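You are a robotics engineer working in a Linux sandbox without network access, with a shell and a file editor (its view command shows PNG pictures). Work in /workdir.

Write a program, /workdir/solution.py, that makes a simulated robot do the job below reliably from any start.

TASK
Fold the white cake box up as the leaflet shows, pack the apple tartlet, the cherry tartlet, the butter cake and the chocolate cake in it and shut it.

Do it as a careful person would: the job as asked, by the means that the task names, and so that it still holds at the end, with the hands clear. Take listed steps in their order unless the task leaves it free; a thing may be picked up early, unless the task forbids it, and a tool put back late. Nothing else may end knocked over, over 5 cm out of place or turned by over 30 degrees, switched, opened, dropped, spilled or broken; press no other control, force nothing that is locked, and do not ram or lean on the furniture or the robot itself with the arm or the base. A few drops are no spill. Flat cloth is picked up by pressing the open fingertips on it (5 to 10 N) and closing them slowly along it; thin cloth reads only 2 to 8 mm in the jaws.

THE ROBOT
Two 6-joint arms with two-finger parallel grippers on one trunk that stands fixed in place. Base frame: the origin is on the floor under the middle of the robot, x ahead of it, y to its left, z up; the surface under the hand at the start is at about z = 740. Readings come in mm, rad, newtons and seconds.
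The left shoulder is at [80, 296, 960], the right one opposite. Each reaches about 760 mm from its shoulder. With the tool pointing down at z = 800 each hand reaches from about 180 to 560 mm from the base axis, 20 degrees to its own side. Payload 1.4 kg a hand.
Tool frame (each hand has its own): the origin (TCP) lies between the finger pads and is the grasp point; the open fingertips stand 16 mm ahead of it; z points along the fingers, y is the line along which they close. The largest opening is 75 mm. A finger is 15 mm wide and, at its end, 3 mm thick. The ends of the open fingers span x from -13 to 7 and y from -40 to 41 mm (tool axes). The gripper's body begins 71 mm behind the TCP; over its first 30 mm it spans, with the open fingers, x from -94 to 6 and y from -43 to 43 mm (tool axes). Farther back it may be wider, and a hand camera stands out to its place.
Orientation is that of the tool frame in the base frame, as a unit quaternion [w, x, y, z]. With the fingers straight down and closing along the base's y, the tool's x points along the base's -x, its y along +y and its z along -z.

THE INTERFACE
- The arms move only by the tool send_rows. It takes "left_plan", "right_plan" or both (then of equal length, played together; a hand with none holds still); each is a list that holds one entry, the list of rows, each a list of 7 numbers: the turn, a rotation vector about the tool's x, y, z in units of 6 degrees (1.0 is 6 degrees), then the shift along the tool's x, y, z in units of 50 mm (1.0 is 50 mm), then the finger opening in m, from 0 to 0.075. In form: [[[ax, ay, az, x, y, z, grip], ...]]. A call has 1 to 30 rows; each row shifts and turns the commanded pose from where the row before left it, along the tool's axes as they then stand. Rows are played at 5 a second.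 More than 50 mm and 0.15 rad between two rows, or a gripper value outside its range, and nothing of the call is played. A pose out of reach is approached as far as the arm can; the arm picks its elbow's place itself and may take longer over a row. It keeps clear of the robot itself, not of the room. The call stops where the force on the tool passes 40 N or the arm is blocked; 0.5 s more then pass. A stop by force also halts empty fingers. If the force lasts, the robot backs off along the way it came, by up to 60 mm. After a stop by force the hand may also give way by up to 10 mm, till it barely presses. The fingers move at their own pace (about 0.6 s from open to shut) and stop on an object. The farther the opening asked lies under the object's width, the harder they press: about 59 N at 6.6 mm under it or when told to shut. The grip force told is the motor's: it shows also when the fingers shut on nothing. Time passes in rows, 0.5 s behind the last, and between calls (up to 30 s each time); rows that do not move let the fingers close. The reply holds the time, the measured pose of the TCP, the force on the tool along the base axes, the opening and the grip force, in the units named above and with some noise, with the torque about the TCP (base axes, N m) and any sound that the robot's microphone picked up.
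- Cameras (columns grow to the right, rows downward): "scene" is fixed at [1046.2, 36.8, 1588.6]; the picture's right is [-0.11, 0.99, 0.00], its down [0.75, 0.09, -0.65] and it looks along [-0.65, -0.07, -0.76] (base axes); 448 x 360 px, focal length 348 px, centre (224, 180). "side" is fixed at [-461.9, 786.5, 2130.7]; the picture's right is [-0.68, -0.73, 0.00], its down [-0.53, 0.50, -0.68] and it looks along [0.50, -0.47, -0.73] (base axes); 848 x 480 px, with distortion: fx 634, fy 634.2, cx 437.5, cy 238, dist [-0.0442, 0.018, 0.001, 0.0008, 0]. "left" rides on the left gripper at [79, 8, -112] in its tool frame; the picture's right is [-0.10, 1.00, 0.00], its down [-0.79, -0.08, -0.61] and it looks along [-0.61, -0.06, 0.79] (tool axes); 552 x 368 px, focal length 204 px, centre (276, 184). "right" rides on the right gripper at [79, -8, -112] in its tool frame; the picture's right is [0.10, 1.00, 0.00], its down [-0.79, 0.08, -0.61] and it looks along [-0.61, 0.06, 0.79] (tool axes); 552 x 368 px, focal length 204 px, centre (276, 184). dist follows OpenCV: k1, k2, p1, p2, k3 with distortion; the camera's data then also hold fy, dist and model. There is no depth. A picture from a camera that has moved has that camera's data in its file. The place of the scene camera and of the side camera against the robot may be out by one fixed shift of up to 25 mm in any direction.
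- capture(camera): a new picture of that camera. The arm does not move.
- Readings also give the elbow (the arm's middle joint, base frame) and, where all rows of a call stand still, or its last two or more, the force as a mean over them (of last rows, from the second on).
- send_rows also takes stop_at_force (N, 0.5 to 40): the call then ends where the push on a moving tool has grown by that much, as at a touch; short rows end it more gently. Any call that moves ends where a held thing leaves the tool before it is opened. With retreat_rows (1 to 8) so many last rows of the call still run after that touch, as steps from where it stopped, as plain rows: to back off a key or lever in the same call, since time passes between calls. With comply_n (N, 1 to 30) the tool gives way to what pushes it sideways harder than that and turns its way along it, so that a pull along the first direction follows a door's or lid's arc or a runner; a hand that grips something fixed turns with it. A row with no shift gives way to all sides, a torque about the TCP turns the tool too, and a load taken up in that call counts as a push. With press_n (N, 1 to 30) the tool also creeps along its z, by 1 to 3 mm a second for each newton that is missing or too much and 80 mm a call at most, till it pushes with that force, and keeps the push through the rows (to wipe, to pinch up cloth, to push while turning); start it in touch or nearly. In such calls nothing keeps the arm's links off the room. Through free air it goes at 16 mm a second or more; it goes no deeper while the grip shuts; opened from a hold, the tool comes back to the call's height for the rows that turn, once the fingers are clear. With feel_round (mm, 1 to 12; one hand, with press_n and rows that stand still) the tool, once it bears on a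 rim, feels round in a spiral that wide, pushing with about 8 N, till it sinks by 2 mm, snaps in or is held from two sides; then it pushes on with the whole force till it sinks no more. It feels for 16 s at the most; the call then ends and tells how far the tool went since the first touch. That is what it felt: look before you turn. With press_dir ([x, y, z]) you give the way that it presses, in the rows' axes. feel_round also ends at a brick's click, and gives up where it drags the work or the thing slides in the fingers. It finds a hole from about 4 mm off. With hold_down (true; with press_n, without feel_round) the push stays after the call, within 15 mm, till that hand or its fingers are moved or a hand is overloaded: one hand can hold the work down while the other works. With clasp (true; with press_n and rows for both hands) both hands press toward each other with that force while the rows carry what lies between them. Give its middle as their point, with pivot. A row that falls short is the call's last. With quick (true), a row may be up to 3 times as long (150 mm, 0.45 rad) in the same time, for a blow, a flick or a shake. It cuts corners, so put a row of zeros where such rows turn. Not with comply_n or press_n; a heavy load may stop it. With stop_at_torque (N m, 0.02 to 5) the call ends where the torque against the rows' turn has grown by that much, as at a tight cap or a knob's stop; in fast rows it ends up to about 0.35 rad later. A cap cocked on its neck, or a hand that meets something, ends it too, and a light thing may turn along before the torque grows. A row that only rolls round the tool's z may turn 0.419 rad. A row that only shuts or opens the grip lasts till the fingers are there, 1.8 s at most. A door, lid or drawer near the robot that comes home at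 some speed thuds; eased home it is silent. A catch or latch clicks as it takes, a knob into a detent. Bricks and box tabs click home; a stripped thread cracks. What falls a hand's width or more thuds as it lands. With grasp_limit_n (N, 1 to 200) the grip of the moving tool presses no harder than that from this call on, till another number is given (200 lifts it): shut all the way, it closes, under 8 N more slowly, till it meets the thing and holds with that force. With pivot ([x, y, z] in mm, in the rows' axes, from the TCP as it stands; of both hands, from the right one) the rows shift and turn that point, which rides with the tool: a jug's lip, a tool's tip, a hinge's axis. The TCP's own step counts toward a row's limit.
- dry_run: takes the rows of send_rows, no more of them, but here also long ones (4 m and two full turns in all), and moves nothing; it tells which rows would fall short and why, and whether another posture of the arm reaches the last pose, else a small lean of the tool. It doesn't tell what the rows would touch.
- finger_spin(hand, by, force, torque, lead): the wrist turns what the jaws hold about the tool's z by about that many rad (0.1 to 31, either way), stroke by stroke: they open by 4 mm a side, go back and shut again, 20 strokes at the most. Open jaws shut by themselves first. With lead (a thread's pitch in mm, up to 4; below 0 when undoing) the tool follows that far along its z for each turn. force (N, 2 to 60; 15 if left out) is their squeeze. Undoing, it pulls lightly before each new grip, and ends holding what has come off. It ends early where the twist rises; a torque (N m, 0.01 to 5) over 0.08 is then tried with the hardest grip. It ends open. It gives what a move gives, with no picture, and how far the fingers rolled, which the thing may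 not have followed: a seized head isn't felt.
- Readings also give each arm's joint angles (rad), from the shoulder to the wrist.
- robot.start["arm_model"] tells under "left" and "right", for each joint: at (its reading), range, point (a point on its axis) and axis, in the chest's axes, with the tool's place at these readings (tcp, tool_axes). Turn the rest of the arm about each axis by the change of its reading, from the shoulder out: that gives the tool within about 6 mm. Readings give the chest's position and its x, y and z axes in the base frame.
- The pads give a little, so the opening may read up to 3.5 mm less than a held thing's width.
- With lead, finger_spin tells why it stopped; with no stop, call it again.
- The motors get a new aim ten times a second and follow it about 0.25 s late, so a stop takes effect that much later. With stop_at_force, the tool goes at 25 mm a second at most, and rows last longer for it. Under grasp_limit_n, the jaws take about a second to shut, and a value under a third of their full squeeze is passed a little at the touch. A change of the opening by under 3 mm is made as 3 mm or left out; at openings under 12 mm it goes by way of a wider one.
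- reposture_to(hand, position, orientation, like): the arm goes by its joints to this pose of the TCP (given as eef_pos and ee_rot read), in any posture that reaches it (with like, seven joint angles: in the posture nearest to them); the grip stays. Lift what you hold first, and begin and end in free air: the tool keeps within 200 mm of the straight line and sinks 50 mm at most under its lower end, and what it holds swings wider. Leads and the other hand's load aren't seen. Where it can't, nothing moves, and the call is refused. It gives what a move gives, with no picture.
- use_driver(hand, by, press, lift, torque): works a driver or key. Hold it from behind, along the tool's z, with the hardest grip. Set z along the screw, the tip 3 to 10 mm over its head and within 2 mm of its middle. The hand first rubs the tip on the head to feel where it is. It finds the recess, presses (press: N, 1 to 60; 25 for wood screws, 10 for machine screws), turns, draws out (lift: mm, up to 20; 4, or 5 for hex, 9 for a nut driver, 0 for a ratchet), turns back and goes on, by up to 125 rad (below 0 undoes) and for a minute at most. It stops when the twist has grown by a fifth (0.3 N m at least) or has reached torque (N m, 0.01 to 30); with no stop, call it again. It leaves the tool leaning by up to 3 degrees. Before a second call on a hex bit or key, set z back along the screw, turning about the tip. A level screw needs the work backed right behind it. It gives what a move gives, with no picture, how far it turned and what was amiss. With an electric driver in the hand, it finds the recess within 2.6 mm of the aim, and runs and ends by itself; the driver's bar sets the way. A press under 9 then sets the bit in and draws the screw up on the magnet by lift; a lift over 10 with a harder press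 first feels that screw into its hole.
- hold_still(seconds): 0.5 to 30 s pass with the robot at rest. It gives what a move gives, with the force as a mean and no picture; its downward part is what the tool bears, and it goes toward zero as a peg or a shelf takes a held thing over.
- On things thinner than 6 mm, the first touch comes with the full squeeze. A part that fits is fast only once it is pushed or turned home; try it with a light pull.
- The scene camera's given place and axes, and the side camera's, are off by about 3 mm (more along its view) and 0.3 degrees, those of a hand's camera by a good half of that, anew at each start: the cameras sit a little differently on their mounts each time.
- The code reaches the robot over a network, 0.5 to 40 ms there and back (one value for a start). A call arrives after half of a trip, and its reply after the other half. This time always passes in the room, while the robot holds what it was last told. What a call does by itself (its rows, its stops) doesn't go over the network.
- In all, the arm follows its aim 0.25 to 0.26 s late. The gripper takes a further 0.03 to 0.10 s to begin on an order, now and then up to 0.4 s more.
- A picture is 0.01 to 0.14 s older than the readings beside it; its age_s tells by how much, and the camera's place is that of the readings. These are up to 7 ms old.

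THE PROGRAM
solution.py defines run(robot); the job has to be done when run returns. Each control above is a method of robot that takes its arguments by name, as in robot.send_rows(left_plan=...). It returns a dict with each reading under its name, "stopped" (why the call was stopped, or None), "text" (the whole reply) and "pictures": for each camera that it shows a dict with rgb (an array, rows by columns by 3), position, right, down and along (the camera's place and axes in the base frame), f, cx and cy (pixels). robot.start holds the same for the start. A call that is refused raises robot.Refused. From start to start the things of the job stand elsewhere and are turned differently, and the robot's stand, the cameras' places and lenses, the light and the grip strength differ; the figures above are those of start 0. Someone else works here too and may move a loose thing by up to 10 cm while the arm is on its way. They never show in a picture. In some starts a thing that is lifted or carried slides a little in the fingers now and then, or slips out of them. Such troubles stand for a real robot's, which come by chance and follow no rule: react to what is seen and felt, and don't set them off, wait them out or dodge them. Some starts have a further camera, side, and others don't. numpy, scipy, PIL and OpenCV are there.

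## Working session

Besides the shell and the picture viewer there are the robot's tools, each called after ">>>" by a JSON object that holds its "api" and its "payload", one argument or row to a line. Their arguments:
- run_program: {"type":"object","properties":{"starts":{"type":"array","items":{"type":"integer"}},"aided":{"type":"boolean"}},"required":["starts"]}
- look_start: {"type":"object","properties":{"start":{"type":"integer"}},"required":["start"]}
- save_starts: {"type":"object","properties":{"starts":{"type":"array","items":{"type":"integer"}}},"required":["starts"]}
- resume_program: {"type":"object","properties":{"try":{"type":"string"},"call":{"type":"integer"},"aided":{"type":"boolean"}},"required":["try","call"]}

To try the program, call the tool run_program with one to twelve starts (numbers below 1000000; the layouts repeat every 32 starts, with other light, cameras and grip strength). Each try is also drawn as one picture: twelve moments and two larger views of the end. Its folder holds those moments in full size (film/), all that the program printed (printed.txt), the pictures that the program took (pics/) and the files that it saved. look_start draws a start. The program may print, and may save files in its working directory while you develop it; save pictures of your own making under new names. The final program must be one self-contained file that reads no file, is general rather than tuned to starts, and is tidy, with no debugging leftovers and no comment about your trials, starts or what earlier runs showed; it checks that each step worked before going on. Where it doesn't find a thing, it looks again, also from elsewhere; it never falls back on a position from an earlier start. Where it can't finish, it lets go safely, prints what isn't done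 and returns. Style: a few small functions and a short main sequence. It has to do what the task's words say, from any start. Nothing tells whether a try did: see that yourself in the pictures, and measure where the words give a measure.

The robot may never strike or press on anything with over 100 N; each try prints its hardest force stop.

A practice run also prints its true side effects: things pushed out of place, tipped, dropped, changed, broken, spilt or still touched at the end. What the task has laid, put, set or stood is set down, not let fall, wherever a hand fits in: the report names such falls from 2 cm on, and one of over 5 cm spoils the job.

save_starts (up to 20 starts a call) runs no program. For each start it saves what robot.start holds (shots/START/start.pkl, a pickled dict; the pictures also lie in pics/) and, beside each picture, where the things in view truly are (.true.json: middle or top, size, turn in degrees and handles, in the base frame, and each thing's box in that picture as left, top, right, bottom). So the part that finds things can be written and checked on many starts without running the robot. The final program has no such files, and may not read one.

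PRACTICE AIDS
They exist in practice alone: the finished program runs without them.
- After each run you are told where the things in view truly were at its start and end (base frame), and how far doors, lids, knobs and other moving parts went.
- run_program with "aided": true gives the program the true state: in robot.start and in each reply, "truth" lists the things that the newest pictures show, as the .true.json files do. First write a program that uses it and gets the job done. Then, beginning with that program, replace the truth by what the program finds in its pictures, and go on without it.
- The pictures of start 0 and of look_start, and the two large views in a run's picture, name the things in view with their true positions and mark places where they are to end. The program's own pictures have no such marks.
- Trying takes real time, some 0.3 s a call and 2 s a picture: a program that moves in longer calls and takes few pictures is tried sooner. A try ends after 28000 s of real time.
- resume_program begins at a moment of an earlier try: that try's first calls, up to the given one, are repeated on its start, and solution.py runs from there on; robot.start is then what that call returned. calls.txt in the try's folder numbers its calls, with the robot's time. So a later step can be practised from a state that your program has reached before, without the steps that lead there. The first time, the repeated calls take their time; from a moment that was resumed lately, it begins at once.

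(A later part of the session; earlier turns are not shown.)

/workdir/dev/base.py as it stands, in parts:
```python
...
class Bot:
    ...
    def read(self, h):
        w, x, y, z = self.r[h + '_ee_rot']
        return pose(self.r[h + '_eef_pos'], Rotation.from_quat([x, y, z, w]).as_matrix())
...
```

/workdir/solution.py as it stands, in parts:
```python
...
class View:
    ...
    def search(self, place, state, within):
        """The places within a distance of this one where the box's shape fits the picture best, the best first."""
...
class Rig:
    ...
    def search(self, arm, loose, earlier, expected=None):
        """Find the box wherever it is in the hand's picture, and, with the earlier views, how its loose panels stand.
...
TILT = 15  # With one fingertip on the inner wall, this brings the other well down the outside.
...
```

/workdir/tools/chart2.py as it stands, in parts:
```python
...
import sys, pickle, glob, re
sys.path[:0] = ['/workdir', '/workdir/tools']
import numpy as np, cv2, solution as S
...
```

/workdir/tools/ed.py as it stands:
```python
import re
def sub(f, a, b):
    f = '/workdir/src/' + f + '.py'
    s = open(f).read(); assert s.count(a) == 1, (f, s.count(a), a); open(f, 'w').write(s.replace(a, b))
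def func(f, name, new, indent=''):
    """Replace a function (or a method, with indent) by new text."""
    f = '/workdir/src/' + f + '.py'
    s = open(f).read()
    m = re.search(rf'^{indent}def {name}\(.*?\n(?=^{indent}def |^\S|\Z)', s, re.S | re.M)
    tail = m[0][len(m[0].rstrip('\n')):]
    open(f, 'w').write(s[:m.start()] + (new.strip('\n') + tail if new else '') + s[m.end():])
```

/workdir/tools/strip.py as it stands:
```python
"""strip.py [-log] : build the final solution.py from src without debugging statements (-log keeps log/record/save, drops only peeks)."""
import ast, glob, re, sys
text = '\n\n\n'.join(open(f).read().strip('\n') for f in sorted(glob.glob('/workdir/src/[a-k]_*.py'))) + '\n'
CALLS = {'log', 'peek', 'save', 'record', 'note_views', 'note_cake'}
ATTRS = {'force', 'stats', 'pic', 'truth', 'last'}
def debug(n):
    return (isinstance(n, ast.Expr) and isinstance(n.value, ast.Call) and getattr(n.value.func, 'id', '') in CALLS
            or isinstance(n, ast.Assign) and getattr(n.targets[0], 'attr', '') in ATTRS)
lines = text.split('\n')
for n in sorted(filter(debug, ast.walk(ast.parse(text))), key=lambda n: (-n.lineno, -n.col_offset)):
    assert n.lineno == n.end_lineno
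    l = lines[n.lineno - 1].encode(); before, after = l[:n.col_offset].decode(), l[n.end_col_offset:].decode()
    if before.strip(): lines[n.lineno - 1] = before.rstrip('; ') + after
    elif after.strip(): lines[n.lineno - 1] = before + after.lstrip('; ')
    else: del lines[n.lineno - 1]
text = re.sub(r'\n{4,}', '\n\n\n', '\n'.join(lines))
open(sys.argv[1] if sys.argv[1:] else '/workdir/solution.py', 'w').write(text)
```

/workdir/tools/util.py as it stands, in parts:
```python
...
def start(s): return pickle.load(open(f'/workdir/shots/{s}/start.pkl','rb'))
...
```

```bash
cd /workdir && sed -n 1411p solution.py; diff dev/final_v1.py solution.py | cut -c1-150; tail -75 solution.py
```

```text
        hand, stops = straddling, ({**now, 'tilt': 40, 'width': 75}, bent(90), {'width': 52}, {**bent(90, 90, 25), 'tilt': TILT, 'width': 40})
263c263
<         self.errors = self.TYPICAL.copy()
---
>         self.errors, self.white = self.TYPICAL.copy(), np.zeros(3)
397a398
> MIDDLE = GRID[None, np.linalg.norm(GRID[..., :2] - (430, 0), axis=-1) < 220]
434c435,436
<     """A picture with its camera's pose, sorted by colour into the blue table, the white card, and warm-coloured things."""
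---
>     """A picture with its camera's pose, sorted by colour into the blue table, the white card, and warm-coloured things.
>     The brightest colour that this camera has seen in the middle of the table is taken for white."""
436c438
<     def __init__(self, pic):
---
>     def __init__(self, pic, white=np.zeros(3)):
439c441,444
<         self.rgb = cv2.GaussianBlur(pic['rgb'].astype(np.float32), (0, 0), 0.7)
---
>         rgb = cv2.GaussianBlur(pic['rgb'].astype(np.float32), (0, 0), 0.7)
>         middle = self.at(rgb, MIDDLE)[0]
>         self.white = max(white, np.median(middle[np.argsort(middle.min(1))[-400:]], 0), key=min)
>         self.rgb = rgb * np.float32((self.white.mean() + 1) / (self.white + 1))
443,446c448,450
<         white = np.median(np.r_[0, blue[(np.abs(blue) < 0.22) & (self.rgb.min(2) > 120)]])
<         self.table = (blue > 0.55 * table + 0.45 * white) & (self.rgb[..., 2] > max(60, 0.37 * light))
<         self.warm = (blue < table - 0.66) & (self.rgb[..., 0] > 70)
<         card = (blue < 0.37 * table + 0.63 * white) & (blue > table - 0.75) & (self.rgb.min(2) > 75)
---
>         self.table = (blue > 0.55 * table) & (self.rgb[..., 2] > max(60, 0.37 * light))
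>         self.warm = (blue < -0.2) & (self.rgb[..., 0] > 70)
>         card = (blue < 0.35 * table) & (blue > -0.3) & (self.rgb.min(2) > 75)
588a593,599
> def placed(view):
>     """A view from a hand's camera, set where that truly was by all that is known of the arm now."""
>     view.arm.errors[25:] = 0
>     view.pose = nudge(view.arm.true(view.q) @ view.mount, view.arm.errors[19:25])
>     return view
> 
> 
771,776c782,784
<         """A view from a hand's camera, placed where that truly is."""
<         view = View(reply['pictures'][arm.name])
<         view.arm, view.mount = arm, inv(arm.read) @ view.pose
<         arm.errors[25:] = 0
<         view.pose = nudge(arm.true() @ view.mount, arm.errors[19:25])
<         return view
---
>         view = View(reply['pictures'][arm.name], arm.white)
>         view.arm, view.q, view.mount, arm.white = arm, arm.q, inv(arm.read) @ view.pose, view.white
>         return placed(view)
931c939
<     chart(rig, views)
---
>     chart(rig, [placed(view) for view in views])
1219c1227
<          'wing': ([(121.5, y) for y in (190, 176, 210)], [(99, 190), (99, 165)],
---
>          'wing': ([(121.5, y) for y in (194, 185, 210)], [(99, 190), (99, 165)],
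1268c1276,1277
<     spots, raised, force = [(s * x, y) for x, y in spots], rig.angles.get(other, 0), 7 + 2 * (rig.tries % 2)
---
>     spots, raised = [(s * x, y) for x, y in spots], rig.angles.get(other, 0)
>     force = 7 if raised > 5 or rig.tries % 3 == 2 else 9
1274c1283
<     path = engage(rig, option, force, 3)
---
>     path = engage(rig, option, force, 0.6 * force)
1369a1379
> TILT = 15  # With one fingertip on the inner wall, this brings the other well down the outside.
1375,1376c1385,1386
<     roll, width = turn(X, np.interp(state['front'], (45, 90), (6, 0))), np.interp(total, (110, 145), (12, 48))
<     finger = roll @ unit([0, 0.21, 1])
---
>     roll = turn(X, np.interp(state['front'], (45, 90), (6, 0)) + np.interp(total, (160, 200), (0, TILT)))
>     finger, width = roll @ unit([0, 0.21, 1]), np.interp(total, (110, 155), (12, 56))
1378,1379c1388,1390
<     tip = apply(F, [x, -174.5 if x else -171.5, -SKIN]) + ((17 if x else 14) - 5 * abs(R[2, 0])) * inward
<     force = np.interp(total, (45, 103, 115, 190, 195), (2.6, 2.2, 4.6, 5.4, 7))
---
>     edge = apply(F, [x, -174.5 if x else -171.5, -SKIN])
>     tip = edge + (min(23 if x else 20, edge[2] - 6) - 5 * abs(R[2, 0])) * inward
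>     force = np.interp(total, (45, 103, 115, 190, 195), (2.6, 2.2, 4.8, 6.2, 8))
1388c1399
<     return tool_at(tip, turn(X, tilt) @ R, TIP - flip * width / 2 * Y), 4 * Y - np.interp(tilt, (0, 25), (8, 0)) * Z, width
---
>     return tool_at(tip, turn(X, tilt) @ R, TIP - flip * width / 2 * Y), 4 * Y - np.interp(tilt, (TILT, 30), (7, 0)) * Z, width
1396c1407,1409
<         hand, stops = rolling, (now, bent(min(now['front'] + 18, 90), 7, 6), bent(90, 7, 6), bent(90, 90, 10), bent(90, 90, 25))
---
>         taut = 1.3 * now['top'] + 7, 1.3 * now['inner'] + 6
>         hand, stops = rolling, (now, bent(min(now['front'] + 18, 90), *taut), bent(90, *taut),
>                                 bent(90, 90, taut[1] + 4), bent(90, 90, max(25, taut[1] + 4)))
1398c1411
<         hand, stops = straddling, ({**now, 'tilt': 40, 'width': 75}, bent(90), {'width': 52}, {**bent(90, 90, 25), 'tilt': 0, 'width': 40})
---
>         hand, stops = straddling, ({**now, 'tilt': 40, 'width': 75}, bent(90), {'width': 52}, {**bent(90, 90, 25), 'tilt': TILT, 'width': 40})
1411c1424,1425
<     """Push the front wall up and the inner wall over the ears. Returns the arm, and its pose for standing astride them."""
---
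>     """Push the front wall up and the inner wall over the ears, learning the force that keeps the fingertip on its way.
>     Returns the arm, and its pose for standing astride them."""
1416c1430,1434
<     steer(rig, arm, [(pose([0, y, z]) @ rows[0][0], *rows[0][1:]) for y, z in ((-14, 27), (-14, 12), (-14, 0), (-10, 0), (-5, 0))] + rows)
---
>     steer(rig, arm, [(pose([0, y, z]) @ rows[0][0], *rows[0][1:]) for y, z in ((-14, 27), (-14, 12), (-14, 0), (-10, 0), (-5, 0))])
>     more, cuts = np.zeros(3), [0, *range(len(rows) // 3, len(rows), 5), len(rows)]
>     for start, end in zip(cuts, cuts[1:]):
>         steer(rig, arm, [(T, push + more, width) for T, push, width in rows[start:end]])
>         more = np.clip(more + [0, *(0.5 * arm.lag(rig.box[:3, :3] @ way) for way in (Y, Z))], -4, (0, 1.5, 3))
1422c1440
<     """Slide one finger down the inner wall to the floor, and shut both fingers on the double wall.
---
>     """Keep the front wall upright with one finger, slide the other down the inner wall to the floor, and shut both on the double wall.
1424,1425c1442,1451
<     height, force = lambda q: (inv(rig.box) @ arm.true(q) - home)[2, 3], 9
<     astride = lambda up, push, width: (pose([0, max(width - 10, 0) / 2, up]) @ home, [0, 2, -push], width)
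---
>     def height(q):
>         return max(apply(arm.true(q), TIP + np.outer((1, -1), arm.width / 2 * Y))[:, 2]) - apply(rig.box @ home, TIP)[2]
> 
>     def astride(up, push, width):
>         high, inside = np.interp(max(up, height(arm.q) - 10), (12, 28), (0, 1)), min(width, 36) - 5
>         tilted = pose(up * Z) @ swing([0, inside - 70.5, 3.5], X, high * TILT)
>         return tilted @ pose(max(inside - width / 2, 0) * Y) @ home, [0, (2 + 3 * high) * (width <= 36), -push], width
> 
>     force = 9
>     steer(rig, arm, [astride(height(arm.aim), 6, width) for width in (56, 49, 42, 37, 36, 36, 36)])
1813,1814c1839,1840
<     and an earlier step on the same panels that turns out to be undone is done again first."""
<     before = STEPS[:STEPS.index(step)]
---
>     and while the box is empty, an earlier step on the same panels that turns out to be undone is done again first."""
>     before = [] if rig.angles.get('cakes') else STEPS[:STEPS.index(step)]
        (-20, 45, 0), (0, 45, 0), (0, 35, 0), (0, 26, 1), (0, 18, 3), (0, 10, 4), (0, 4, 5), (0, 0, 7), (0, 0, 12))])
    rig.go(arm, backed(arm.true(arm.aim), 50), 75)
    rig.wait(8)
    steer(rig, helper, [(pose(z * Z) @ T, -force * Z) for z, force in ((0, 8), (0, 4), (0, 0), (5, 0), (15, 0), (30, 0), (50, 0))])


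def shut(rig, lid):
    """Shut the box and look at it. A lid whose flap is already in only needs pressing."""
    if rig.angles.get('back', 0) + rig.angles.get(lid, 0) < 158:
        close_lid(rig)
    else:
        press_home(rig, lid, -45, 12, LID + DOUBLE)
    rig.angles.update(back=88, lid=93, flap=86)
    survey(rig, LID[:3])


RAISED, UPRIGHT = 5.5, 76
# The steps in the leaflet's order: what to do, to which part, and how far that part has got when it is done.
STEPS = [*((pry, side, RAISED) for side in SIDES), *((bend, side, UPRIGHT) for side in SIDES),
         *((tuck, f'{hand} {end} ear', UPRIGHT) for hand in SIGN for end in ('front', 'back')),
         (tip_forward, 'front', 12), (close_front, 'tabs', 2),
         *((pry, wing, RAISED) for wing in WINGS), *((bend, wing, UPRIGHT) for wing in WINGS),
         (fold_flap, 'flap', 20), (pack, 'cakes', 4), (shut, 'lid', 172)]
LOOSE = {**{side: [side, *ears] for side, ears in CHILDREN.items()}, 'tabs': CHAIN, 'flap': LID[:3], 'cakes': (), 'lid': LID[:3]}


def withdraw(rig):
    """Let go of everything without harm; a cake goes back where it came from. A hand that the other one hinders gets a second turn."""
    turns = sorted(rig.arms, key=lambda arm: arm is rig.holder)
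    for arm in turns:
        try:
            if len(arm.load):
                carry(rig, arm, pose(54 * Z) @ arm.source)
                set_down(rig, arm, arm.source)
            elif arm.true()[2, 3] < TABLE + 170:
                shut_on_nothing = arm.width < 1
                release(rig, arm, min(75, arm.width + 24))
                rig.move(arm, [arm.true(arm.aim)] * 3, arm.grip if shut_on_nothing else 75)
        except Trouble:
            turns += [arm] * (len(turns) < 3)
    rig.holder, rig.lost, rig.angles = None, True, {name: a for name, a in rig.angles.items() if name not in MOVES}


def undone(rig, step):
    _, part, enough = step
    return rig.angles.get(part, 0) + rig.angles.get('back', 0) * (part == 'lid') < enough


def achieve(rig, step):
    """Try a step till it has worked, and tell whether it has. After trouble everything is looked at afresh,
    and while the box is empty, an earlier step on the same panels that turns out to be undone is done again first."""
    before = [] if rig.angles.get('cakes') else STEPS[:STEPS.index(step)]
    loose, others = (list(LOOSE.get(part, [part])) for _, part, _ in (step, *(before or [step])[-1:]))
    for rig.tries in range(9):
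        try:
            if rig.lost:
                survey(rig, loose + [name for name in others if rig.tries > 2 and name not in loose])
            if undone(rig, step):
                action, part, _ = next((first for first in before if first[1] in loose and undone(rig, first)), step)
                action(rig, part)
            if not undone(rig, step):
                return True
        except Trouble as trouble:
            print('Letting go and looking again:', trouble)
            withdraw(rig)
    return False


def run(robot):
    rig = Rig(robot)
    left = list(itertools.dropwhile(lambda step: achieve(rig, step), STEPS))
    with contextlib.suppress(Trouble):
        rig.clear()
    for action, part, _ in left:
        print(f"Not done: {action.__name__.replace('_', ' ')} ({part})")
```

```bash
cd /workdir && python3 - <<'E'
import sys; sys.path.insert(0,'/workdir/tools')
from ed import *
sub('h_fold',"""        hand, stops = straddling, ({**now, 'tilt': 40, 'width': 75}, bent(90), {'width': 52}, {**bent(90, 90, 25), 'tilt': TILT, 'width': 40})""",
"""        hand, stops = straddling, ({**now, 'tilt': 40, 'width': 75}, bent(90), {'width': 52},
                                   {**bent(90, 90, 25), 'tilt': TILT, 'width': 40})""")
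E
python3 tools/strip.py && cp solution.py dev/final_v2.py && md5sum solution.py && python3 -c "import ast;ast.parse(open('solution.py').read())" && python3 - <<'E'
import os,re,glob
used={int(re.search(r'start(\d+)',d)[1]) for d in glob.glob('/workdir/runs/*_start*')}
used|={int(os.path.basename(d)) for d in glob.glob('/workdir/shots/*') if os.path.basename(d).isdigit()}
c=[3424+33*k for k in range(32)]
print([(s,s%32) for s in c], [s for s in c if s in used])
E
```

```text
67704e0ef99a856b5f118abcd8fcbf0d  solution.py
[(3424, 0), (3457, 1), (3490, 2), (3523, 3), (3556, 4), (3589, 5), (3622, 6), (3655, 7), (3688, 8), (3721, 9), (3754, 10), (3787, 11), (3820, 12), (3853, 13), (3886, 14), (3919, 15), (3952, 16), (3985, 17), (4018, 18), (4051, 19), (4084, 20), (4117, 21), (4150, 22), (4183, 23), (4216, 24), (4249, 25), (4282, 26), (4315, 27), (4348, 28), (4381, 29), (4414, 30), (4447, 31)] []
```

>>> {"api": "run_program", "payload": {
  "starts": [3424,3523,3589,3688,3754,3853,3952,4018,4084,4183,4282,4381]
}}

```text
start 3424: the program ran to its end; ended at 1651 s after 637 calls; force stops 0; side effects: none; picture: runs/106_start3424/film.png
truly, at the start (base frame, mm): white cake box middle [377.0, 157.0, 741.0], turned -110.0 degrees; apple tartlet middle [441.0, 354.0, 757.0], turned 62.0 degrees; white cake box inside top [379.0, 157.0, 743.0], turned -110.0 degrees; cherry tartlet middle [365.0, 395.0, 757.0], turned 102.0 degrees; butter cake middle [371.0, -107.0, 757.0], turned -88.0 degrees; chocolate cake middle [389.0, -191.0, 757.0], turned -48.0 degrees; white cake box right side middle [339.0, 54.0, 741.0], turned to 0.0 degrees (shut 90.0, open 0.0); white cake box right front ear middle [245.0, 89.0, 741.0], turned to -0.0 degrees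 (shut 90.0, open 0.0); white cake box right back ear middle [430.0, 20.0, 741.0], turned to 0.0 degrees (shut 90.0, open 0.0); cake board middle [380.0, -149.0, 744.0], turned -168.0 degrees; white cake box left front ear middle [322.0, 295.0, 741.0], turned to -0.0 degrees (shut 90.0, open 0.0); white cake box front wall middle [286.0, 191.0, 741.0], turned to -0.0 degrees (shut 90.0, open 0.0); white cake box wall top middle [260.0, 201.0, 741.0], turned to -0.0 degrees (shut 90.0, open 0.0); white cake box inner wall middle [236.0, 210.0, 741.0], turned to 0.0 degrees (shut 90.0, open 0.0); white cake box left side middle [416.0, 261.0, 741.0], turned to 0.0 degrees (shut 90.0, open 0.0); tartlet board middle [403.0, 375.0, 744.0], turned 62.0 degrees
truly, at the end (base frame, mm): white cake box middle [450.0, 37.0, 741.0], turned -2.0 degrees; cherry tartlet middle [486.0, 9.0, 752.0], turned -180.0 degrees; chocolate cake middle [420.0, 7.0, 752.0], turned 53.0 degrees; tartlet board middle [403.0, 375.0, 744.0], turned 62.0 degrees; cake board middle [380.0, -149.0, 744.0], turned -168.0 degrees; white cake box left back ear middle [391.0, 109.0, 765.0], turned to 89.5 degrees (shut 90.0, open 0.0); white cake box back wall middle [452.0, 112.0, 765.0], turned to 87.4 degrees (shut 90.0, open 0.0); white cake box left lid wing middle [368.0, 44.0, 769.0], turned to 88.9 degrees (shut 90.0, open 0.0); white cake box left side middle [363.0, 39.0, 765.0], turned to 89.6 degrees (shut 90.0, open 0.0); white cake box lid middle [450.0, 44.0, 787.0], turned to 93.7 degrees (shut 90.0, open 0.0); white cake box left front ear middle [390.0, -32.0, 765.0], turned to 89.6 degrees (shut 90.0, open 0.0); white cake box wall top middle [448.0, -34.0, 789.0], turned to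 87.9 degrees (shut 90.0, open 0.0)
truly, parts that move: white cake box right side turns from 90 (shut) to 0 (open) degrees: 0 at the start, 0 to 144.9 on the way, 90.1 at the end; white cake box right front ear turns from 90 (shut) to 0 (open) degrees: -0 at the start, -24.4 to 156.6 on the way, 89.6 at the end; white cake box right back ear turns from 90 (shut) to 0 (open) degrees: 0 at the start, -24.4 to 151.3 on the way, 89.4 at the end; white cake box left front ear turns from 90 (shut) to 0 (open) degrees: -0 at the start, -13.7 to 154 on the way, 89.6 at the end; white cake box front wall turns from 90 (shut) to 0 (open) degrees: -0 at the start, -2.7 to 92.4 on the way, 89.4 at the end; white cake box wall top turns from 90 (shut) to 0 (open) degrees: -0 at the start, -0.2 to 97.5 on the way, 87.9 at the end; white cake box inner wall turns from 90 (shut) to 0 (open) degrees: 0 at the start, 0 to 109.9 on the way, 91.3 at the end; white cake box left side turns from 90 (shut) to 0 (open) degrees: 0 at the start, 0 to 141.1 on the way, 89.6 at the end
Letting go and looking again: the hold gave way
Letting go and looking again: the hold gave way
Letting go and looking again: the hold gave way

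start 3523: the program ran to its end; ended at 1565 s after 605 calls; force stops 0; side effects: none; picture: runs/106_start3523/film.png
truly, at the start (base frame, mm): white cake box middle [408.0, -87.0, 741.0], turned -67.0 degrees; apple tartlet middle [370.0, 294.0, 757.0], turned 154.0 degrees; white cake box inside top [409.0, -86.0, 743.0], turned -67.0 degrees; cherry tartlet middle [333.0, 216.0, 757.0], turned -166.0 degrees; butter cake middle [507.0, -286.0, 757.0], turned -68.0 degrees; chocolate cake middle [554.0, -359.0, 757.0], turned -28.0 degrees; white cake box left front ear middle [273.0, -24.0, 741.0], turned to -0.0 degrees (shut 90.0, open 0.0); white cake box left side middle [365.0, 15.0, 741.0], turned to 0.0 degrees (shut 90.0, open 0.0); white cake box left back ear middle [455.0, 52.0, 741.0], turned to 0.0 degrees (shut 90.0, open 0.0); tartlet board middle [352.0, 255.0, 744.0], turned 154.0 degrees; white cake box front wall middle [318.0, -125.0, 741.0], turned to -0.0 degrees (shut 90.0, open 0.0); white cake box wall top middle [293.0, -135.0, 741.0], turned to -0.0 degrees (shut 90.0, open 0.0); white cake box inner wall middle [268.0, -145.0, 741.0], turned to 0.0 degrees (shut 90.0, open 0.0); white cake box back wall middle [498.0, -49.0, 741.0], turned to -0.0 degrees (shut 90.0, open 0.0); white cake box left lid wing middle [548.0, 79.0, 741.0], turned to 0.0 degrees (shut 90.0, open 0.0); white cake box right front ear middle [358.0, -227.0, 741.0], turned to -0.0 degrees (shut 90.0, open 0.0)
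truly, at the end (base frame, mm): white cake box middle [459.0, 8.0, 741.0], turned -1.0 degrees; white cake box inside top [459.0, 9.0, 743.0], turned -1.0 degrees; cherry tartlet middle [499.0, 38.0, 752.0], turned -86.0 degrees; butter cake middle [419.0, 40.0, 752.0], turned 78.0 degrees; chocolate cake middle [488.0, -23.0, 752.0], turned 71.0 degrees; tartlet board middle [352.0, 255.0, 744.0], turned 154.0 degrees; cake board middle [531.0, -323.0, 744.0], turned -148.0 degrees; white cake box left back ear middle [400.0, 80.0, 765.0], turned to 89.4 degrees (shut 90.0, open 0.0); white cake box left front ear middle [400.0, -62.0, 765.0], turned to 89.6 degrees (shut 90.0, open 0.0); white cake box back wall middle [460.0, 83.0, 765.0], turned to 87.4 degrees (shut 90.0, open 0.0); white cake box wall top middle [458.0, -63.0, 789.0], turned to 88.9 degrees (shut 90.0, open 0.0); white cake box front wall middle [458.0, -67.0, 765.0], turned to 89.4 degrees (shut 90.0, open 0.0); white cake box inner wall middle [458.0, -60.0, 765.0], turned to 90.5 degrees (shut 90.0, open 0.0); white cake box lid flap middle [458.0, -55.0, 767.0], turned to 85.8 degrees (shut 90.0, open 0.0); white cake box left lid wing middle [378.0, 13.0, 769.0], turned to 94.8 degrees (shut 90.0, open 0.0); white cake box left side middle [372.0, 9.0, 765.0], turned to 89.4 degrees (shut 90.0, open 0.0)
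truly, parts that move: white cake box left front ear turns from 90 (shut) to 0 (open) degrees: -0 at the start, -29 to 147.4 on the way, 89.6 at the end; white cake box left side turns from 90 (shut) to 0 (open) degrees: 0 at the start, 0 to 147 on the way, 89.4 at the end; white cake box left back ear turns from 90 (shut) to 0 (open) degrees: 0 at the start, -28.9 to 156.4 on the way, 89.4 at the end; white cake box front wall turns from 90 (shut) to 0 (open) degrees: -0 at the start, -2.3 to 90.6 on the way, 89.4 at the end; white cake box wall top turns from 90 (shut) to 0 (open) degrees: -0 at the start, -0.1 to 98.4 on the way, 88.9 at the end; white cake box inner wall turns from 90 (shut) to 0 (open) degrees: 0 at the start, 0 to 108.5 on the way, 90.5 at the end; white cake box back wall turns from 90 (shut) to 0 (open) degrees: -0 at the start, -5.2 to 90.6 on the way, 87.4 at the end; white cake box left lid wing turns from 90 (shut) to 0 (open) degrees: 0 at the start, 0 to 161 on the way, 94.8 at the end
Letting go and looking again: the box is not as expected

start 3589: the program ran to its end; ended at 1478 s after 582 calls; force stops 0; side effects: none; picture: runs/106_start3589/film.png
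truly, at the start (base frame, mm): white cake box middle [402.0, 20.0, 741.0], turned -111.0 degrees; apple tartlet middle [459.0, 272.0, 757.0], turned -11.0 degrees; white cake box inside top [403.0, 20.0, 743.0], turned -111.0 degrees; cherry tartlet middle [475.0, 356.0, 757.0], turned 29.0 degrees; butter cake middle [408.0, -265.0, 757.0], turned 178.0 degrees; chocolate cake middle [323.0, -277.0, 757.0], turned -142.0 degrees; white cake box left front ear middle [348.0, 159.0, 741.0], turned to -0.0 degrees (shut 90.0, open 0.0); white cake box left side middle [441.0, 123.0, 741.0], turned to 0.0 degrees (shut 90.0, open 0.0); white cake box front wall middle [311.0, 55.0, 741.0], turned to -0.0 degrees (shut 90.0, open 0.0); white cake box wall top middle [285.0, 65.0, 741.0], turned to -0.0 degrees (shut 90.0, open 0.0); white cake box inner wall middle [261.0, 74.0, 741.0], turned to 0.0 degrees (shut 90.0, open 0.0); white cake box right side middle [362.0, -83.0, 741.0], turned to 0.0 degrees (shut 90.0, open 0.0); white cake box right front ear middle [269.0, -47.0, 741.0], turned to -0.0 degrees (shut 90.0, open 0.0); tartlet board middle [467.0, 314.0, 744.0], turned -11.0 degrees; white cake box right back ear middle [453.0, -117.0, 741.0], turned to 0.0 degrees (shut 90.0, open 0.0); white cake box left back ear middle [532.0, 88.0, 741.0], turned to 0.0 degrees (shut 90.0, open 0.0)
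truly, at the end (base frame, mm): white cake box middle [464.0, -7.0, 741.0], turned 179.0 degrees; apple tartlet middle [501.0, -32.0, 752.0], turned -113.0 degrees; white cake box inside top [464.0, -9.0, 743.0], turned 179.0 degrees; cherry tartlet middle [431.0, 28.0, 752.0], turned -65.0 degrees; butter cake middle [429.0, -41.0, 752.0], turned 109.0 degrees; chocolate cake middle [502.0, 26.0, 752.0], turned -150.0 degrees; cake board middle [365.0, -271.0, 744.0], turned 98.0 degrees; tartlet board middle [467.0, 314.0, 744.0], turned -11.0 degrees; white cake box right front ear middle [409.0, 65.0, 765.0], turned to 89.6 degrees (shut 90.0, open 0.0); white cake box right back ear middle [403.0, -77.0, 765.0], turned to 89.4 degrees (shut 90.0, open 0.0); white cake box wall top middle [466.0, 64.0, 789.0], turned to 89.7 degrees (shut 90.0, open 0.0); white cake box front wall middle [466.0, 67.0, 765.0], turned to 89.4 degrees (shut 90.0, open 0.0); white cake box back wall middle [463.0, -82.0, 765.0], turned to 87.4 degrees (shut 90.0, open 0.0); white cake box inner wall middle [466.0, 60.0, 765.0], turned to 89.9 degrees (shut 90.0, open 0.0); white cake box lid flap middle [466.0, 56.0, 767.0], turned to 85.5 degrees (shut 90.0, open 0.0); white cake box right lid wing middle [383.0, -10.0, 769.0], turned to 93.0 degrees (shut 90.0, open 0.0)
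truly, parts that move: white cake box left front ear turns from 90 (shut) to 0 (open) degrees: -0 at the start, -16.2 to 155.1 on the way, 89.6 at the end; white cake box left side turns from 90 (shut) to 0 (open) degrees: 0 at the start, 0 to 142 on the way, 89.4 at the end; white cake box front wall turns from 90 (shut) to 0 (open) degrees: -0 at the start, -0 to 91 on the way, 89.4 at the end; white cake box wall top turns from 90 (shut) to 0 (open) degrees: -0 at the start, -0.2 to 98.2 on the way, 89.7 at the end; white cake box inner wall turns from 90 (shut) to 0 (open) degrees: 0 at the start, 0 to 108.5 on the way, 89.9 at the end; white cake box right side turns from 90 (shut) to 0 (open) degrees: 0 at the start, 0 to 150.9 on the way, 90.3 at the end; white cake box right front ear turns from 90 (shut) to 0 (open) degrees: -0 at the start, -44.7 to 155.8 on the way, 89.6 at the end; white cake box right back ear turns from 90 (shut) to 0 (open) degrees: 0 at the start, -44.6 to 150.7 on the way, 89.4 at the end
Letting go and looking again: the box is not as expected
Letting go and looking again: the box is not as expected

start 3688: the program ran to its end; ended at 1287 s after 515 calls; force stops 0; side effects: none; picture: runs/106_start3688/film.png
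truly, at the start (base frame, mm): white cake box middle [335.0, -4.0, 741.0], turned -86.0 degrees; apple tartlet middle [340.0, 368.0, 757.0], turned 116.0 degrees; white cake box inside top [337.0, -4.0, 743.0], turned -86.0 degrees; cherry tartlet middle [262.0, 331.0, 757.0], turned 156.0 degrees; butter cake middle [554.0, -258.0, 757.0], turned 179.0 degrees; chocolate cake middle [469.0, -272.0, 757.0], turned -141.0 degrees; white cake box left side middle [327.0, 106.0, 741.0], turned to 0.0 degrees (shut 90.0, open 0.0); white cake box left back ear middle [424.0, 113.0, 741.0], turned to 0.0 degrees (shut 90.0, open 0.0); white cake box left front ear middle [228.0, 98.0, 741.0], turned to -0.0 degrees (shut 90.0, open 0.0); tartlet board middle [301.0, 349.0, 744.0], turned 116.0 degrees; white cake box left lid wing middle [521.0, 110.0, 741.0], turned to 0.0 degrees (shut 90.0, open 0.0); white cake box back wall middle [433.0, 3.0, 741.0], turned to -0.0 degrees (shut 90.0, open 0.0); white cake box front wall middle [238.0, -11.0, 741.0], turned to -0.0 degrees (shut 90.0, open 0.0); white cake box wall top middle [211.0, -13.0, 741.0], turned to -0.0 degrees (shut 90.0, open 0.0); white cake box lid middle [525.0, 10.0, 741.0], turned to 0.0 degrees (shut 90.0, open 0.0); white cake box inner wall middle [185.0, -15.0, 741.0], turned to 0.0 degrees (shut 90.0, open 0.0)
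truly, at the end (base frame, mm): white cake box middle [459.0, -1.0, 741.0], turned -1.0 degrees; apple tartlet middle [422.0, 32.0, 752.0], turned 74.0 degrees; white cake box inside top [459.0, 1.0, 743.0], turned -1.0 degrees; cherry tartlet middle [490.0, -25.0, 752.0], turned -38.0 degrees; chocolate cake middle [423.0, -32.0, 752.0], turned -30.0 degrees; tartlet board middle [301.0, 349.0, 744.0], turned 116.0 degrees; cake board middle [511.0, -265.0, 744.0], turned 99.0 degrees; white cake box left front ear middle [400.0, -71.0, 765.0], turned to 89.6 degrees (shut 90.0, open 0.0); white cake box left back ear middle [400.0, 71.0, 765.0], turned to 89.4 degrees (shut 90.0, open 0.0); white cake box wall top middle [457.0, -72.0, 789.0], turned to 89.2 degrees (shut 90.0, open 0.0); white cake box front wall middle [457.0, -75.0, 765.0], turned to 89.4 degrees (shut 90.0, open 0.0); white cake box back wall middle [460.0, 74.0, 765.0], turned to 87.4 degrees (shut 90.0, open 0.0); white cake box inner wall middle [457.0, -69.0, 765.0], turned to 91.3 degrees (shut 90.0, open 0.0); white cake box lid flap middle [457.0, -64.0, 767.0], turned to 84.6 degrees (shut 90.0, open 0.0); white cake box left lid wing middle [378.0, 5.0, 769.0], turned to 94.4 degrees (shut 90.0, open 0.0); white cake box right front ear middle [515.0, -73.0, 765.0], turned to 89.6 degrees (shut 90.0, open 0.0)
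truly, parts that move: white cake box left side turns from 90 (shut) to 0 (open) degrees: 0 at the start, 0 to 142.6 on the way, 89.4 at the end; white cake box left back ear turns from 90 (shut) to 0 (open) degrees: 0 at the start, -17.8 to 150.9 on the way, 89.4 at the end; white cake box left front ear turns from 90 (shut) to 0 (open) degrees: -0 at the start, -17.9 to 155.1 on the way, 89.6 at the end; white cake box left lid wing turns from 90 (shut) to 0 (open) degrees: 0 at the start, 0 to 160.3 on the way, 94.4 at the end; white cake box back wall turns from 90 (shut) to 0 (open) degrees: -0 at the start, -5.5 to 90.5 on the way, 87.4 at the end; white cake box front wall turns from 90 (shut) to 0 (open) degrees: -0 at the start, -0.5 to 92.1 on the way, 89.4 at the end; white cake box wall top turns from 90 (shut) to 0 (open) degrees: -0 at the start, -0.1 to 98.2 on the way, 89.2 at the end; white cake box lid turns from 90 (shut) to 0 (open) degrees: 0 at the start, -0.5 to 93.6 on the way, 93.6 at the end

start 3754: the program ran to its end; ended at 1536 s after 614 calls; force stops 0; side effects: none; picture: runs/106_start3754/film.png
truly, at the start (base frame, mm): white cake box middle [391.0, 61.0, 741.0], turned -112.0 degrees; apple tartlet middle [317.0, 340.0, 757.0], turned -79.0 degrees; white cake box inside top [392.0, 60.0, 743.0], turned -112.0 degrees; cherry tartlet middle [401.0, 357.0, 757.0], turned -39.0 degrees; butter cake middle [327.0, -239.0, 757.0], turned -57.0 degrees; chocolate cake middle [385.0, -303.0, 757.0], turned -17.0 degrees; white cake box left front ear middle [340.0, 201.0, 741.0], turned to -0.0 degrees (shut 90.0, open 0.0); white cake box right side middle [349.0, -41.0, 741.0], turned to 0.0 degrees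 (shut 90.0, open 0.0); white cake box left side middle [433.0, 163.0, 741.0], turned to 0.0 degrees (shut 90.0, open 0.0); white cake box right front ear middle [257.0, -3.0, 741.0], turned to -0.0 degrees (shut 90.0, open 0.0); white cake box right back ear middle [439.0, -78.0, 741.0], turned to 0.0 degrees (shut 90.0, open 0.0); white cake box front wall middle [300.0, 98.0, 741.0], turned to -0.0 degrees (shut 90.0, open 0.0); white cake box wall top middle [276.0, 108.0, 741.0], turned to -0.0 degrees (shut 90.0, open 0.0); white cake box inner wall middle [251.0, 118.0, 741.0], turned to 0.0 degrees (shut 90.0, open 0.0); tartlet board middle [359.0, 348.0, 744.0], turned -79.0 degrees; white cake box back wall middle [481.0, 24.0, 741.0], turned to -0.0 degrees (shut 90.0, open 0.0)
truly, at the end (base frame, mm): white cake box middle [462.0, -18.0, 741.0], turned 0.0 degrees; apple tartlet middle [426.0, 8.0, 752.0], turned -128.0 degrees; cherry tartlet middle [427.0, -46.0, 752.0], turned 36.0 degrees; chocolate cake middle [496.0, -48.0, 752.0], turned 75.0 degrees; tartlet board middle [359.0, 348.0, 744.0], turned -79.0 degrees; cake board middle [356.0, -271.0, 744.0], turned -137.0 degrees; white cake box left front ear middle [404.0, -89.0, 765.0], turned to 89.6 degrees (shut 90.0, open 0.0); white cake box wall top middle [462.0, -89.0, 789.0], turned to 89.0 degrees (shut 90.0, open 0.0); white cake box front wall middle [462.0, -93.0, 765.0], turned to 89.4 degrees (shut 90.0, open 0.0); white cake box inner wall middle [462.0, -86.0, 765.0], turned to 91.0 degrees (shut 90.0, open 0.0); white cake box lid flap middle [462.0, -81.0, 767.0], turned to 85.3 degrees (shut 90.0, open 0.0); white cake box left back ear middle [401.0, 52.0, 765.0], turned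 to 89.4 degrees (shut 90.0, open 0.0); leaflet middle [697.0, -362.0, 873.0], turned -100.0 degrees; white cake box right front ear middle [519.0, -89.0, 765.0], turned to 89.6 degrees (shut 90.0, open 0.0); white cake box left side middle [375.0, -19.0, 765.0], turned to 89.4 degrees (shut 90.0, open 0.0); white cake box left lid wing middle [380.0, -14.0, 769.0], turned to 93.1 degrees (shut 90.0, open 0.0)
truly, parts that move: white cake box left front ear turns from 90 (shut) to 0 (open) degrees: -0 at the start, -17.9 to 152.6 on the way, 89.6 at the end; white cake box right side turns from 90 (shut) to 0 (open) degrees: 0 at the start, 0 to 144.3 on the way, 89.9 at the end; white cake box left side turns from 90 (shut) to 0 (open) degrees: 0 at the start, 0 to 142.6 on the way, 89.4 at the end; white cake box right front ear turns from 90 (shut) to 0 (open) degrees: -0 at the start, -22.8 to 156.1 on the way, 89.6 at the end; white cake box right back ear turns from 90 (shut) to 0 (open) degrees: 0 at the start, -22.7 to 151.3 on the way, 89.4 at the end; white cake box front wall turns from 90 (shut) to 0 (open) degrees: -0 at the start, -2.6 to 92.3 on the way, 89.4 at the end; white cake box wall top turns from 90 (shut) to 0 (open) degrees: -0 at the start, -0 to 98.7 on the way, 89 at the end; white cake box inner wall turns from 90 (shut) to 0 (open) degrees: 0 at the start, 0 to 110.7 on the way, 91 at the end
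Letting go and looking again: the box is not as expected

start 3853: the program ran to its end; ended at 961 s after 367 calls; force stops 0; side effects: none; picture: runs/106_start3853/film.png
truly, at the start (base frame, mm): white cake box middle [464.0, 5.0, 741.0], turned -60.0 degrees; apple tartlet middle [501.0, 350.0, 757.0], turned 68.0 degrees; white cake box inside top [465.0, 6.0, 743.0], turned -60.0 degrees; cherry tartlet middle [421.0, 383.0, 757.0], turned 108.0 degrees; butter cake middle [532.0, -303.0, 757.0], turned 75.0 degrees; chocolate cake middle [540.0, -217.0, 757.0], turned 115.0 degrees; white cake box left side middle [409.0, 101.0, 741.0], turned to 0.0 degrees (shut 90.0, open 0.0); white cake box left back ear middle [493.0, 149.0, 741.0], turned to 0.0 degrees (shut 90.0, open 0.0); white cake box left front ear middle [322.0, 51.0, 741.0], turned to -0.0 degrees (shut 90.0, open 0.0); tartlet board middle [461.0, 367.0, 744.0], turned 68.0 degrees; white cake box left lid wing middle [581.0, 188.0, 741.0], turned to 0.0 degrees (shut 90.0, open 0.0); white cake box back wall middle [548.0, 54.0, 741.0], turned to -0.0 degrees (shut 90.0, open 0.0); white cake box front wall middle [379.0, -44.0, 741.0], turned to -0.0 degrees (shut 90.0, open 0.0); white cake box wall top middle [356.0, -57.0, 741.0], turned to -0.0 degrees (shut 90.0, open 0.0); white cake box inner wall middle [333.0, -70.0, 741.0], turned to 0.0 degrees (shut 90.0, open 0.0); white cake box lid middle [629.0, 100.0, 741.0], turned to 0.0 degrees (shut 90.0, open 0.0)
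truly, at the end (base frame, mm): white cake box middle [441.0, 10.0, 742.0], turned -69.0 degrees; apple tartlet middle [501.0, 350.0, 757.0], turned 68.0 degrees; white cake box inside top [442.0, 10.0, 743.0], turned -69.0 degrees; cherry tartlet middle [421.0, 383.0, 757.0], turned 108.0 degrees; butter cake middle [532.0, -303.0, 757.0], turned 75.0 degrees; chocolate cake middle [540.0, -217.0, 757.0], turned 115.0 degrees; tartlet board middle [461.0, 367.0, 744.0], turned 68.0 degrees; white cake box right front ear middle [387.0, -126.0, 753.0], turned to -1.5 degrees (shut 90.0, open 0.0); cake board middle [536.0, -260.0, 744.0], turned -5.0 degrees; white cake box left side middle [407.0, 94.0, 765.0], turned to 79.6 degrees (shut 90.0, open 0.0); white cake box left front ear middle [314.0, 59.0, 764.0], turned to -3.2 degrees (shut 90.0, open 0.0); white cake box left back ear middle [497.0, 131.0, 764.0], turned to -3.5 degrees (shut 90.0, open 0.0); white cake box inner wall middle [300.0, -46.0, 742.0], turned to -0.0 degrees (shut 90.0, open 0.0); white cake box right side middle [480.0, -90.0, 754.0], turned to 32.1 degrees (shut 90.0, open 0.0); white cake box wall top middle [325.0, -36.0, 742.0], turned to -0.0 degrees (shut 90.0, open 0.0); white cake box front wall middle [350.0, -26.0, 742.0], turned to 0.1 degrees (shut 90.0, open 0.0)
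truly, parts that move: white cake box left side turns from 90 (shut) to 0 (open) degrees: 0 at the start, 0 to 141.1 on the way, 79.6 at the end; white cake box left back ear turns from 90 (shut) to 0 (open) degrees: 0 at the start, -13.9 to 0.4 on the way, -3.5 at the end; white cake box left front ear turns from 90 (shut) to 0 (open) degrees: -0 at the start, -13.9 to -0 on the way, -3.2 at the end; white cake box left lid wing turns from 90 (shut) to 0 (open) degrees: 0 at the start, 0 to 1.4 on the way, 1.4 at the end; white cake box back wall turns from 90 (shut) to 0 (open) degrees: -0 at the start, -0.1 to 11.4 on the way, -0 at the end; white cake box front wall turns from 90 (shut) to 0 (open) degrees: -0 at the start, -0 to 2.3 on the way, 0.1 at the end; white cake box wall top turns from 90 (shut) to 0 (open) degrees: -0 at the start, -0 to -0 on the way, -0 at the end; white cake box inner wall turns from 90 (shut) to 0 (open) degrees: 0 at the start, 0 to 0 on the way, -0 at the end
Letting go and looking again: missed the right front ear
Letting go and looking again: missed the right front ear
Letting go and looking again: missed the right front ear
Letting go and looking again: missed the right front ear
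Letting go and looking again: missed the right front ear
Letting go and looking again: missed the right front ear
Letting go and looking again: missed the right front ear
Letting go and looking again: missed the right front ear
Letting go and looking again: missed the right front ear
Not done: tuck (right front ear)
Not done: tuck (right back ear)
Not done: tuck (left front ear)
Not done: tuck (left back ear)
Not done: tip forward (front)
Not done: close front (tabs)
Not done: pry (right wing)
Not done: pry (left wing)
Not done: bend (right wing)
Not done: bend (left wing)
Not done: fold flap (flap)
Not done: pack (cakes)
Not done: shut (lid)

start 3952: the program ran to its end; ended at 1460 s after 577 calls; force stops 0; side effects: none; picture: runs/106_start3952/film.png
truly, at the start (base frame, mm): white cake box middle [411.0, -59.0, 741.0], turned -57.0 degrees; apple tartlet middle [329.0, 325.0, 757.0], turned -151.0 degrees; white cake box inside top [412.0, -58.0, 743.0], turned -57.0 degrees; cherry tartlet middle [371.0, 250.0, 757.0], turned -111.0 degrees; butter cake middle [403.0, -383.0, 757.0], turned 173.0 degrees; chocolate cake middle [317.0, -388.0, 757.0], turned -147.0 degrees; white cake box right front ear middle [387.0, -206.0, 741.0], turned to -0.0 degrees (shut 90.0, open 0.0); white cake box inner wall middle [284.0, -142.0, 741.0], turned to 0.0 degrees (shut 90.0, open 0.0); white cake box wall top middle [307.0, -127.0, 741.0], turned to -0.0 degrees (shut 90.0, open 0.0); white cake box front wall middle [329.0, -112.0, 741.0], turned to -0.0 degrees (shut 90.0, open 0.0); white cake box left front ear middle [267.0, -22.0, 741.0], turned to -0.0 degrees (shut 90.0, open 0.0); white cake box left side middle [350.0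, 33.0, 741.0], turned to 0.0 degrees (shut 90.0, open 0.0); white cake box right side middle [471.0, -151.0, 741.0], turned to 0.0 degrees (shut 90.0, open 0.0); cake board middle [360.0, -385.0, 744.0], turned 93.0 degrees; white cake box left back ear middle [432.0, 86.0, 741.0], turned to 0.0 degrees (shut 90.0, open 0.0); white cake box back wall middle [493.0, -5.0, 741.0], turned to -0.0 degrees (shut 90.0, open 0.0)
truly, at the end (base frame, mm): white cake box middle [468.0, 1.0, 741.0], turned 0.0 degrees; white cake box inside top [468.0, 2.0, 743.0], turned 0.0 degrees; butter cake middle [432.0, 28.0, 752.0], turned -55.0 degrees; chocolate cake middle [500.0, -33.0, 752.0], turned -51.0 degrees; cake board middle [360.0, -385.0, 744.0], turned 93.0 degrees; tartlet board middle [350.0, 287.0, 744.0], turned -151.0 degrees; white cake box left front ear middle [411.0, -71.0, 765.0], turned to 89.6 degrees (shut 90.0, open 0.0); leaflet middle [671.0, -405.0, 873.0], turned -95.0 degrees; white cake box wall top middle [468.0, -70.0, 789.0], turned to 90.2 degrees (shut 90.0, open 0.0); white cake box back wall middle [467.0, 76.0, 765.0], turned to 87.4 degrees (shut 90.0, open 0.0); white cake box front wall middle [468.0, -74.0, 765.0], turned to 89.4 degrees (shut 90.0, open 0.0); white cake box inner wall middle [468.0, -67.0, 765.0], turned to 90.3 degrees (shut 90.0, open 0.0); white cake box lid flap middle [468.0, -63.0, 767.0], turned to 84.4 degrees (shut 90.0, open 0.0); white cake box left lid wing middle [387.0, 5.0, 769.0], turned to 94.0 degrees (shut 90.0, open 0.0); white cake box right back ear middle [527.0, 72.0, 765.0], turned to 89.4 degrees (shut 90.0, open 0.0); white cake box right front ear middle [525.0, -70.0, 765.0], turned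 to 89.6 degrees (shut 90.0, open 0.0)
truly, parts that move: white cake box right front ear turns from 90 (shut) to 0 (open) degrees: -0 at the start, -28.4 to 153.9 on the way, 89.6 at the end; white cake box inner wall turns from 90 (shut) to 0 (open) degrees: 0 at the start, 0 to 110.9 on the way, 90.3 at the end; white cake box wall top turns from 90 (shut) to 0 (open) degrees: -0 at the start, -0.2 to 97.8 on the way, 90.2 at the end; white cake box front wall turns from 90 (shut) to 0 (open) degrees: -0 at the start, -3.9 to 90.9 on the way, 89.4 at the end; white cake box left front ear turns from 90 (shut) to 0 (open) degrees: -0 at the start, -21.1 to 151.5 on the way, 89.6 at the end; white cake box left side turns from 90 (shut) to 0 (open) degrees: 0 at the start, 0 to 143.7 on the way, 89.4 at the end; white cake box right side turns from 90 (shut) to 0 (open) degrees: 0 at the start, 0 to 146.9 on the way, 90.2 at the end; white cake box left back ear turns from 90 (shut) to 0 (open) degrees: 0 at the start, -21.1 to 155.8 on the way, 89.4 at the end

start 4018: the program ran to its end; ended at 1752 s after 675 calls; force stops 0; side effects: none; picture: runs/106_start4018/film.png
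truly, at the start (base frame, mm): white cake box middle [338.0, 122.0, 741.0], turned -99.0 degrees; apple tartlet middle [317.0, 435.0, 757.0], turned -167.0 degrees; white cake box inside top [340.0, 122.0, 743.0], turned -99.0 degrees; cherry tartlet middle [337.0, 352.0, 757.0], turned -127.0 degrees; butter cake middle [373.0, -150.0, 757.0], turned -115.0 degrees; chocolate cake middle [351.0, -233.0, 757.0], turned -75.0 degrees; white cake box right side middle [320.0, 13.0, 741.0], turned to 0.0 degrees (shut 90.0, open 0.0); white cake box right front ear middle [222.0, 30.0, 741.0], turned to -0.0 degrees (shut 90.0, open 0.0); cake board middle [362.0, -191.0, 744.0], turned 165.0 degrees; white cake box right back ear middle [416.0, -2.0, 741.0], turned to 0.0 degrees (shut 90.0, open 0.0); white cake box left front ear middle [258.0, 247.0, 741.0], turned to -0.0 degrees (shut 90.0, open 0.0); white cake box left side middle [356.0, 231.0, 741.0], turned to 0.0 degrees (shut 90.0, open 0.0); white cake box front wall middle [242.0, 138.0, 741.0], turned to -0.0 degrees (shut 90.0, open 0.0); white cake box wall top middle [215.0, 143.0, 741.0], turned to -0.0 degrees (shut 90.0, open 0.0); tartlet board middle [327.0, 394.0, 744.0], turned -167.0 degrees; white cake box inner wall middle [189.0, 147.0, 741.0], turned to 0.0 degrees (shut 90.0, open 0.0)
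truly, at the end (base frame, mm): white cake box middle [413.0, 2.0, 741.0], turned 0.0 degrees; white cake box inside top [413.0, 4.0, 743.0], turned 0.0 degrees; butter cake middle [452.0, 33.0, 752.0], turned -106.0 degrees; chocolate cake middle [450.0, -31.0, 752.0], turned -29.0 degrees; tartlet board middle [327.0, 394.0, 744.0], turned -167.0 degrees; cake board middle [362.0, -191.0, 744.0], turned 165.0 degrees; white cake box left front ear middle [356.0, -68.0, 765.0], turned to 89.6 degrees (shut 90.0, open 0.0); white cake box wall top middle [413.0, -69.0, 789.0], turned to 89.4 degrees (shut 90.0, open 0.0); white cake box left back ear middle [354.0, 73.0, 765.0], turned to 89.9 degrees (shut 90.0, open 0.0); white cake box front wall middle [413.0, -72.0, 765.0], turned to 89.4 degrees (shut 90.0, open 0.0); white cake box inner wall middle [413.0, -65.0, 765.0], turned to 89.8 degrees (shut 90.0, open 0.0); white cake box back wall middle [414.0, 78.0, 765.0], turned to 87.4 degrees (shut 90.0, open 0.0); white cake box lid flap middle [413.0, -60.0, 767.0], turned to 86.0 degrees (shut 90.0, open 0.0); white cake box right front ear middle [470.0, -69.0, 765.0], turned to 89.6 degrees (shut 90.0, open 0.0); white cake box right back ear middle [474.0, 73.0, 765.0], turned to 89.4 degrees (shut 90.0, open 0.0); white cake box left lid wing middle [331.0, 7.0, 769.0], turned to 89.7 degrees (shut 90.0, open 0.0)
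truly, parts that move: white cake box right side turns from 90 (shut) to 0 (open) degrees: 0 at the start, 0 to 142.1 on the way, 90.1 at the end; white cake box right front ear turns from 90 (shut) to 0 (open) degrees: -0 at the start, -16.8 to 153.7 on the way, 89.6 at the end; white cake box right back ear turns from 90 (shut) to 0 (open) degrees: 0 at the start, -16.8 to 155.5 on the way, 89.4 at the end; white cake box left front ear turns from 90 (shut) to 0 (open) degrees: -0 at the start, -13.9 to 155.2 on the way, 89.6 at the end; white cake box left side turns from 90 (shut) to 0 (open) degrees: 0 at the start, 0 to 141.2 on the way, 89.9 at the end; white cake box front wall turns from 90 (shut) to 0 (open) degrees: -0 at the start, -0.4 to 92.5 on the way, 89.4 at the end; white cake box wall top turns from 90 (shut) to 0 (open) degrees: -0 at the start, -0.1 to 97.2 on the way, 89.4 at the end; white cake box inner wall turns from 90 (shut) to 0 (open) degrees: 0 at the start, 0 to 108.4 on the way, 89.8 at the end

start 4084: the program ran to its end; ended at 1316 s after 524 calls; force stops 0; side effects: none; picture: runs/106_start4084/film.png
truly, at the start (base frame, mm): white cake box middle [403.0, 38.0, 741.0], turned -104.0 degrees; apple tartlet middle [360.0, 291.0, 757.0], turned 1.0 degrees; white cake box inside top [405.0, 38.0, 743.0], turned -104.0 degrees; cherry tartlet middle [359.0, 377.0, 757.0], turned 41.0 degrees; butter cake middle [294.0, -331.0, 757.0], turned -6.0 degrees; chocolate cake middle [380.0, -324.0, 757.0], turned 34.0 degrees; white cake box right front ear middle [280.0, -44.0, 741.0], turned to -0.0 degrees (shut 90.0, open 0.0); white cake box right side middle [377.0, -69.0, 741.0], turned to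 0.0 degrees (shut 90.0, open 0.0); white cake box right back ear middle [471.0, -92.0, 741.0], turned to 0.0 degrees (shut 90.0, open 0.0); white cake box front wall middle [308.0, 62.0, 741.0], turned to -0.0 degrees (shut 90.0, open 0.0); white cake box left front ear middle [333.0, 169.0, 741.0], turned to -0.0 degrees (shut 90.0, open 0.0); white cake box wall top middle [282.0, 68.0, 741.0], turned to -0.0 degrees (shut 90.0, open 0.0); white cake box inner wall middle [257.0, 75.0, 741.0], turned to 0.0 degrees (shut 90.0, open 0.0); cake board middle [337.0, -328.0, 744.0], turned -86.0 degrees; white cake box left side middle [430.0, 145.0, 741.0], turned to 0.0 degrees (shut 90.0, open 0.0); white cake box back wall middle [498.0, 15.0, 741.0], turned to -0.0 degrees (shut 90.0, open 0.0)
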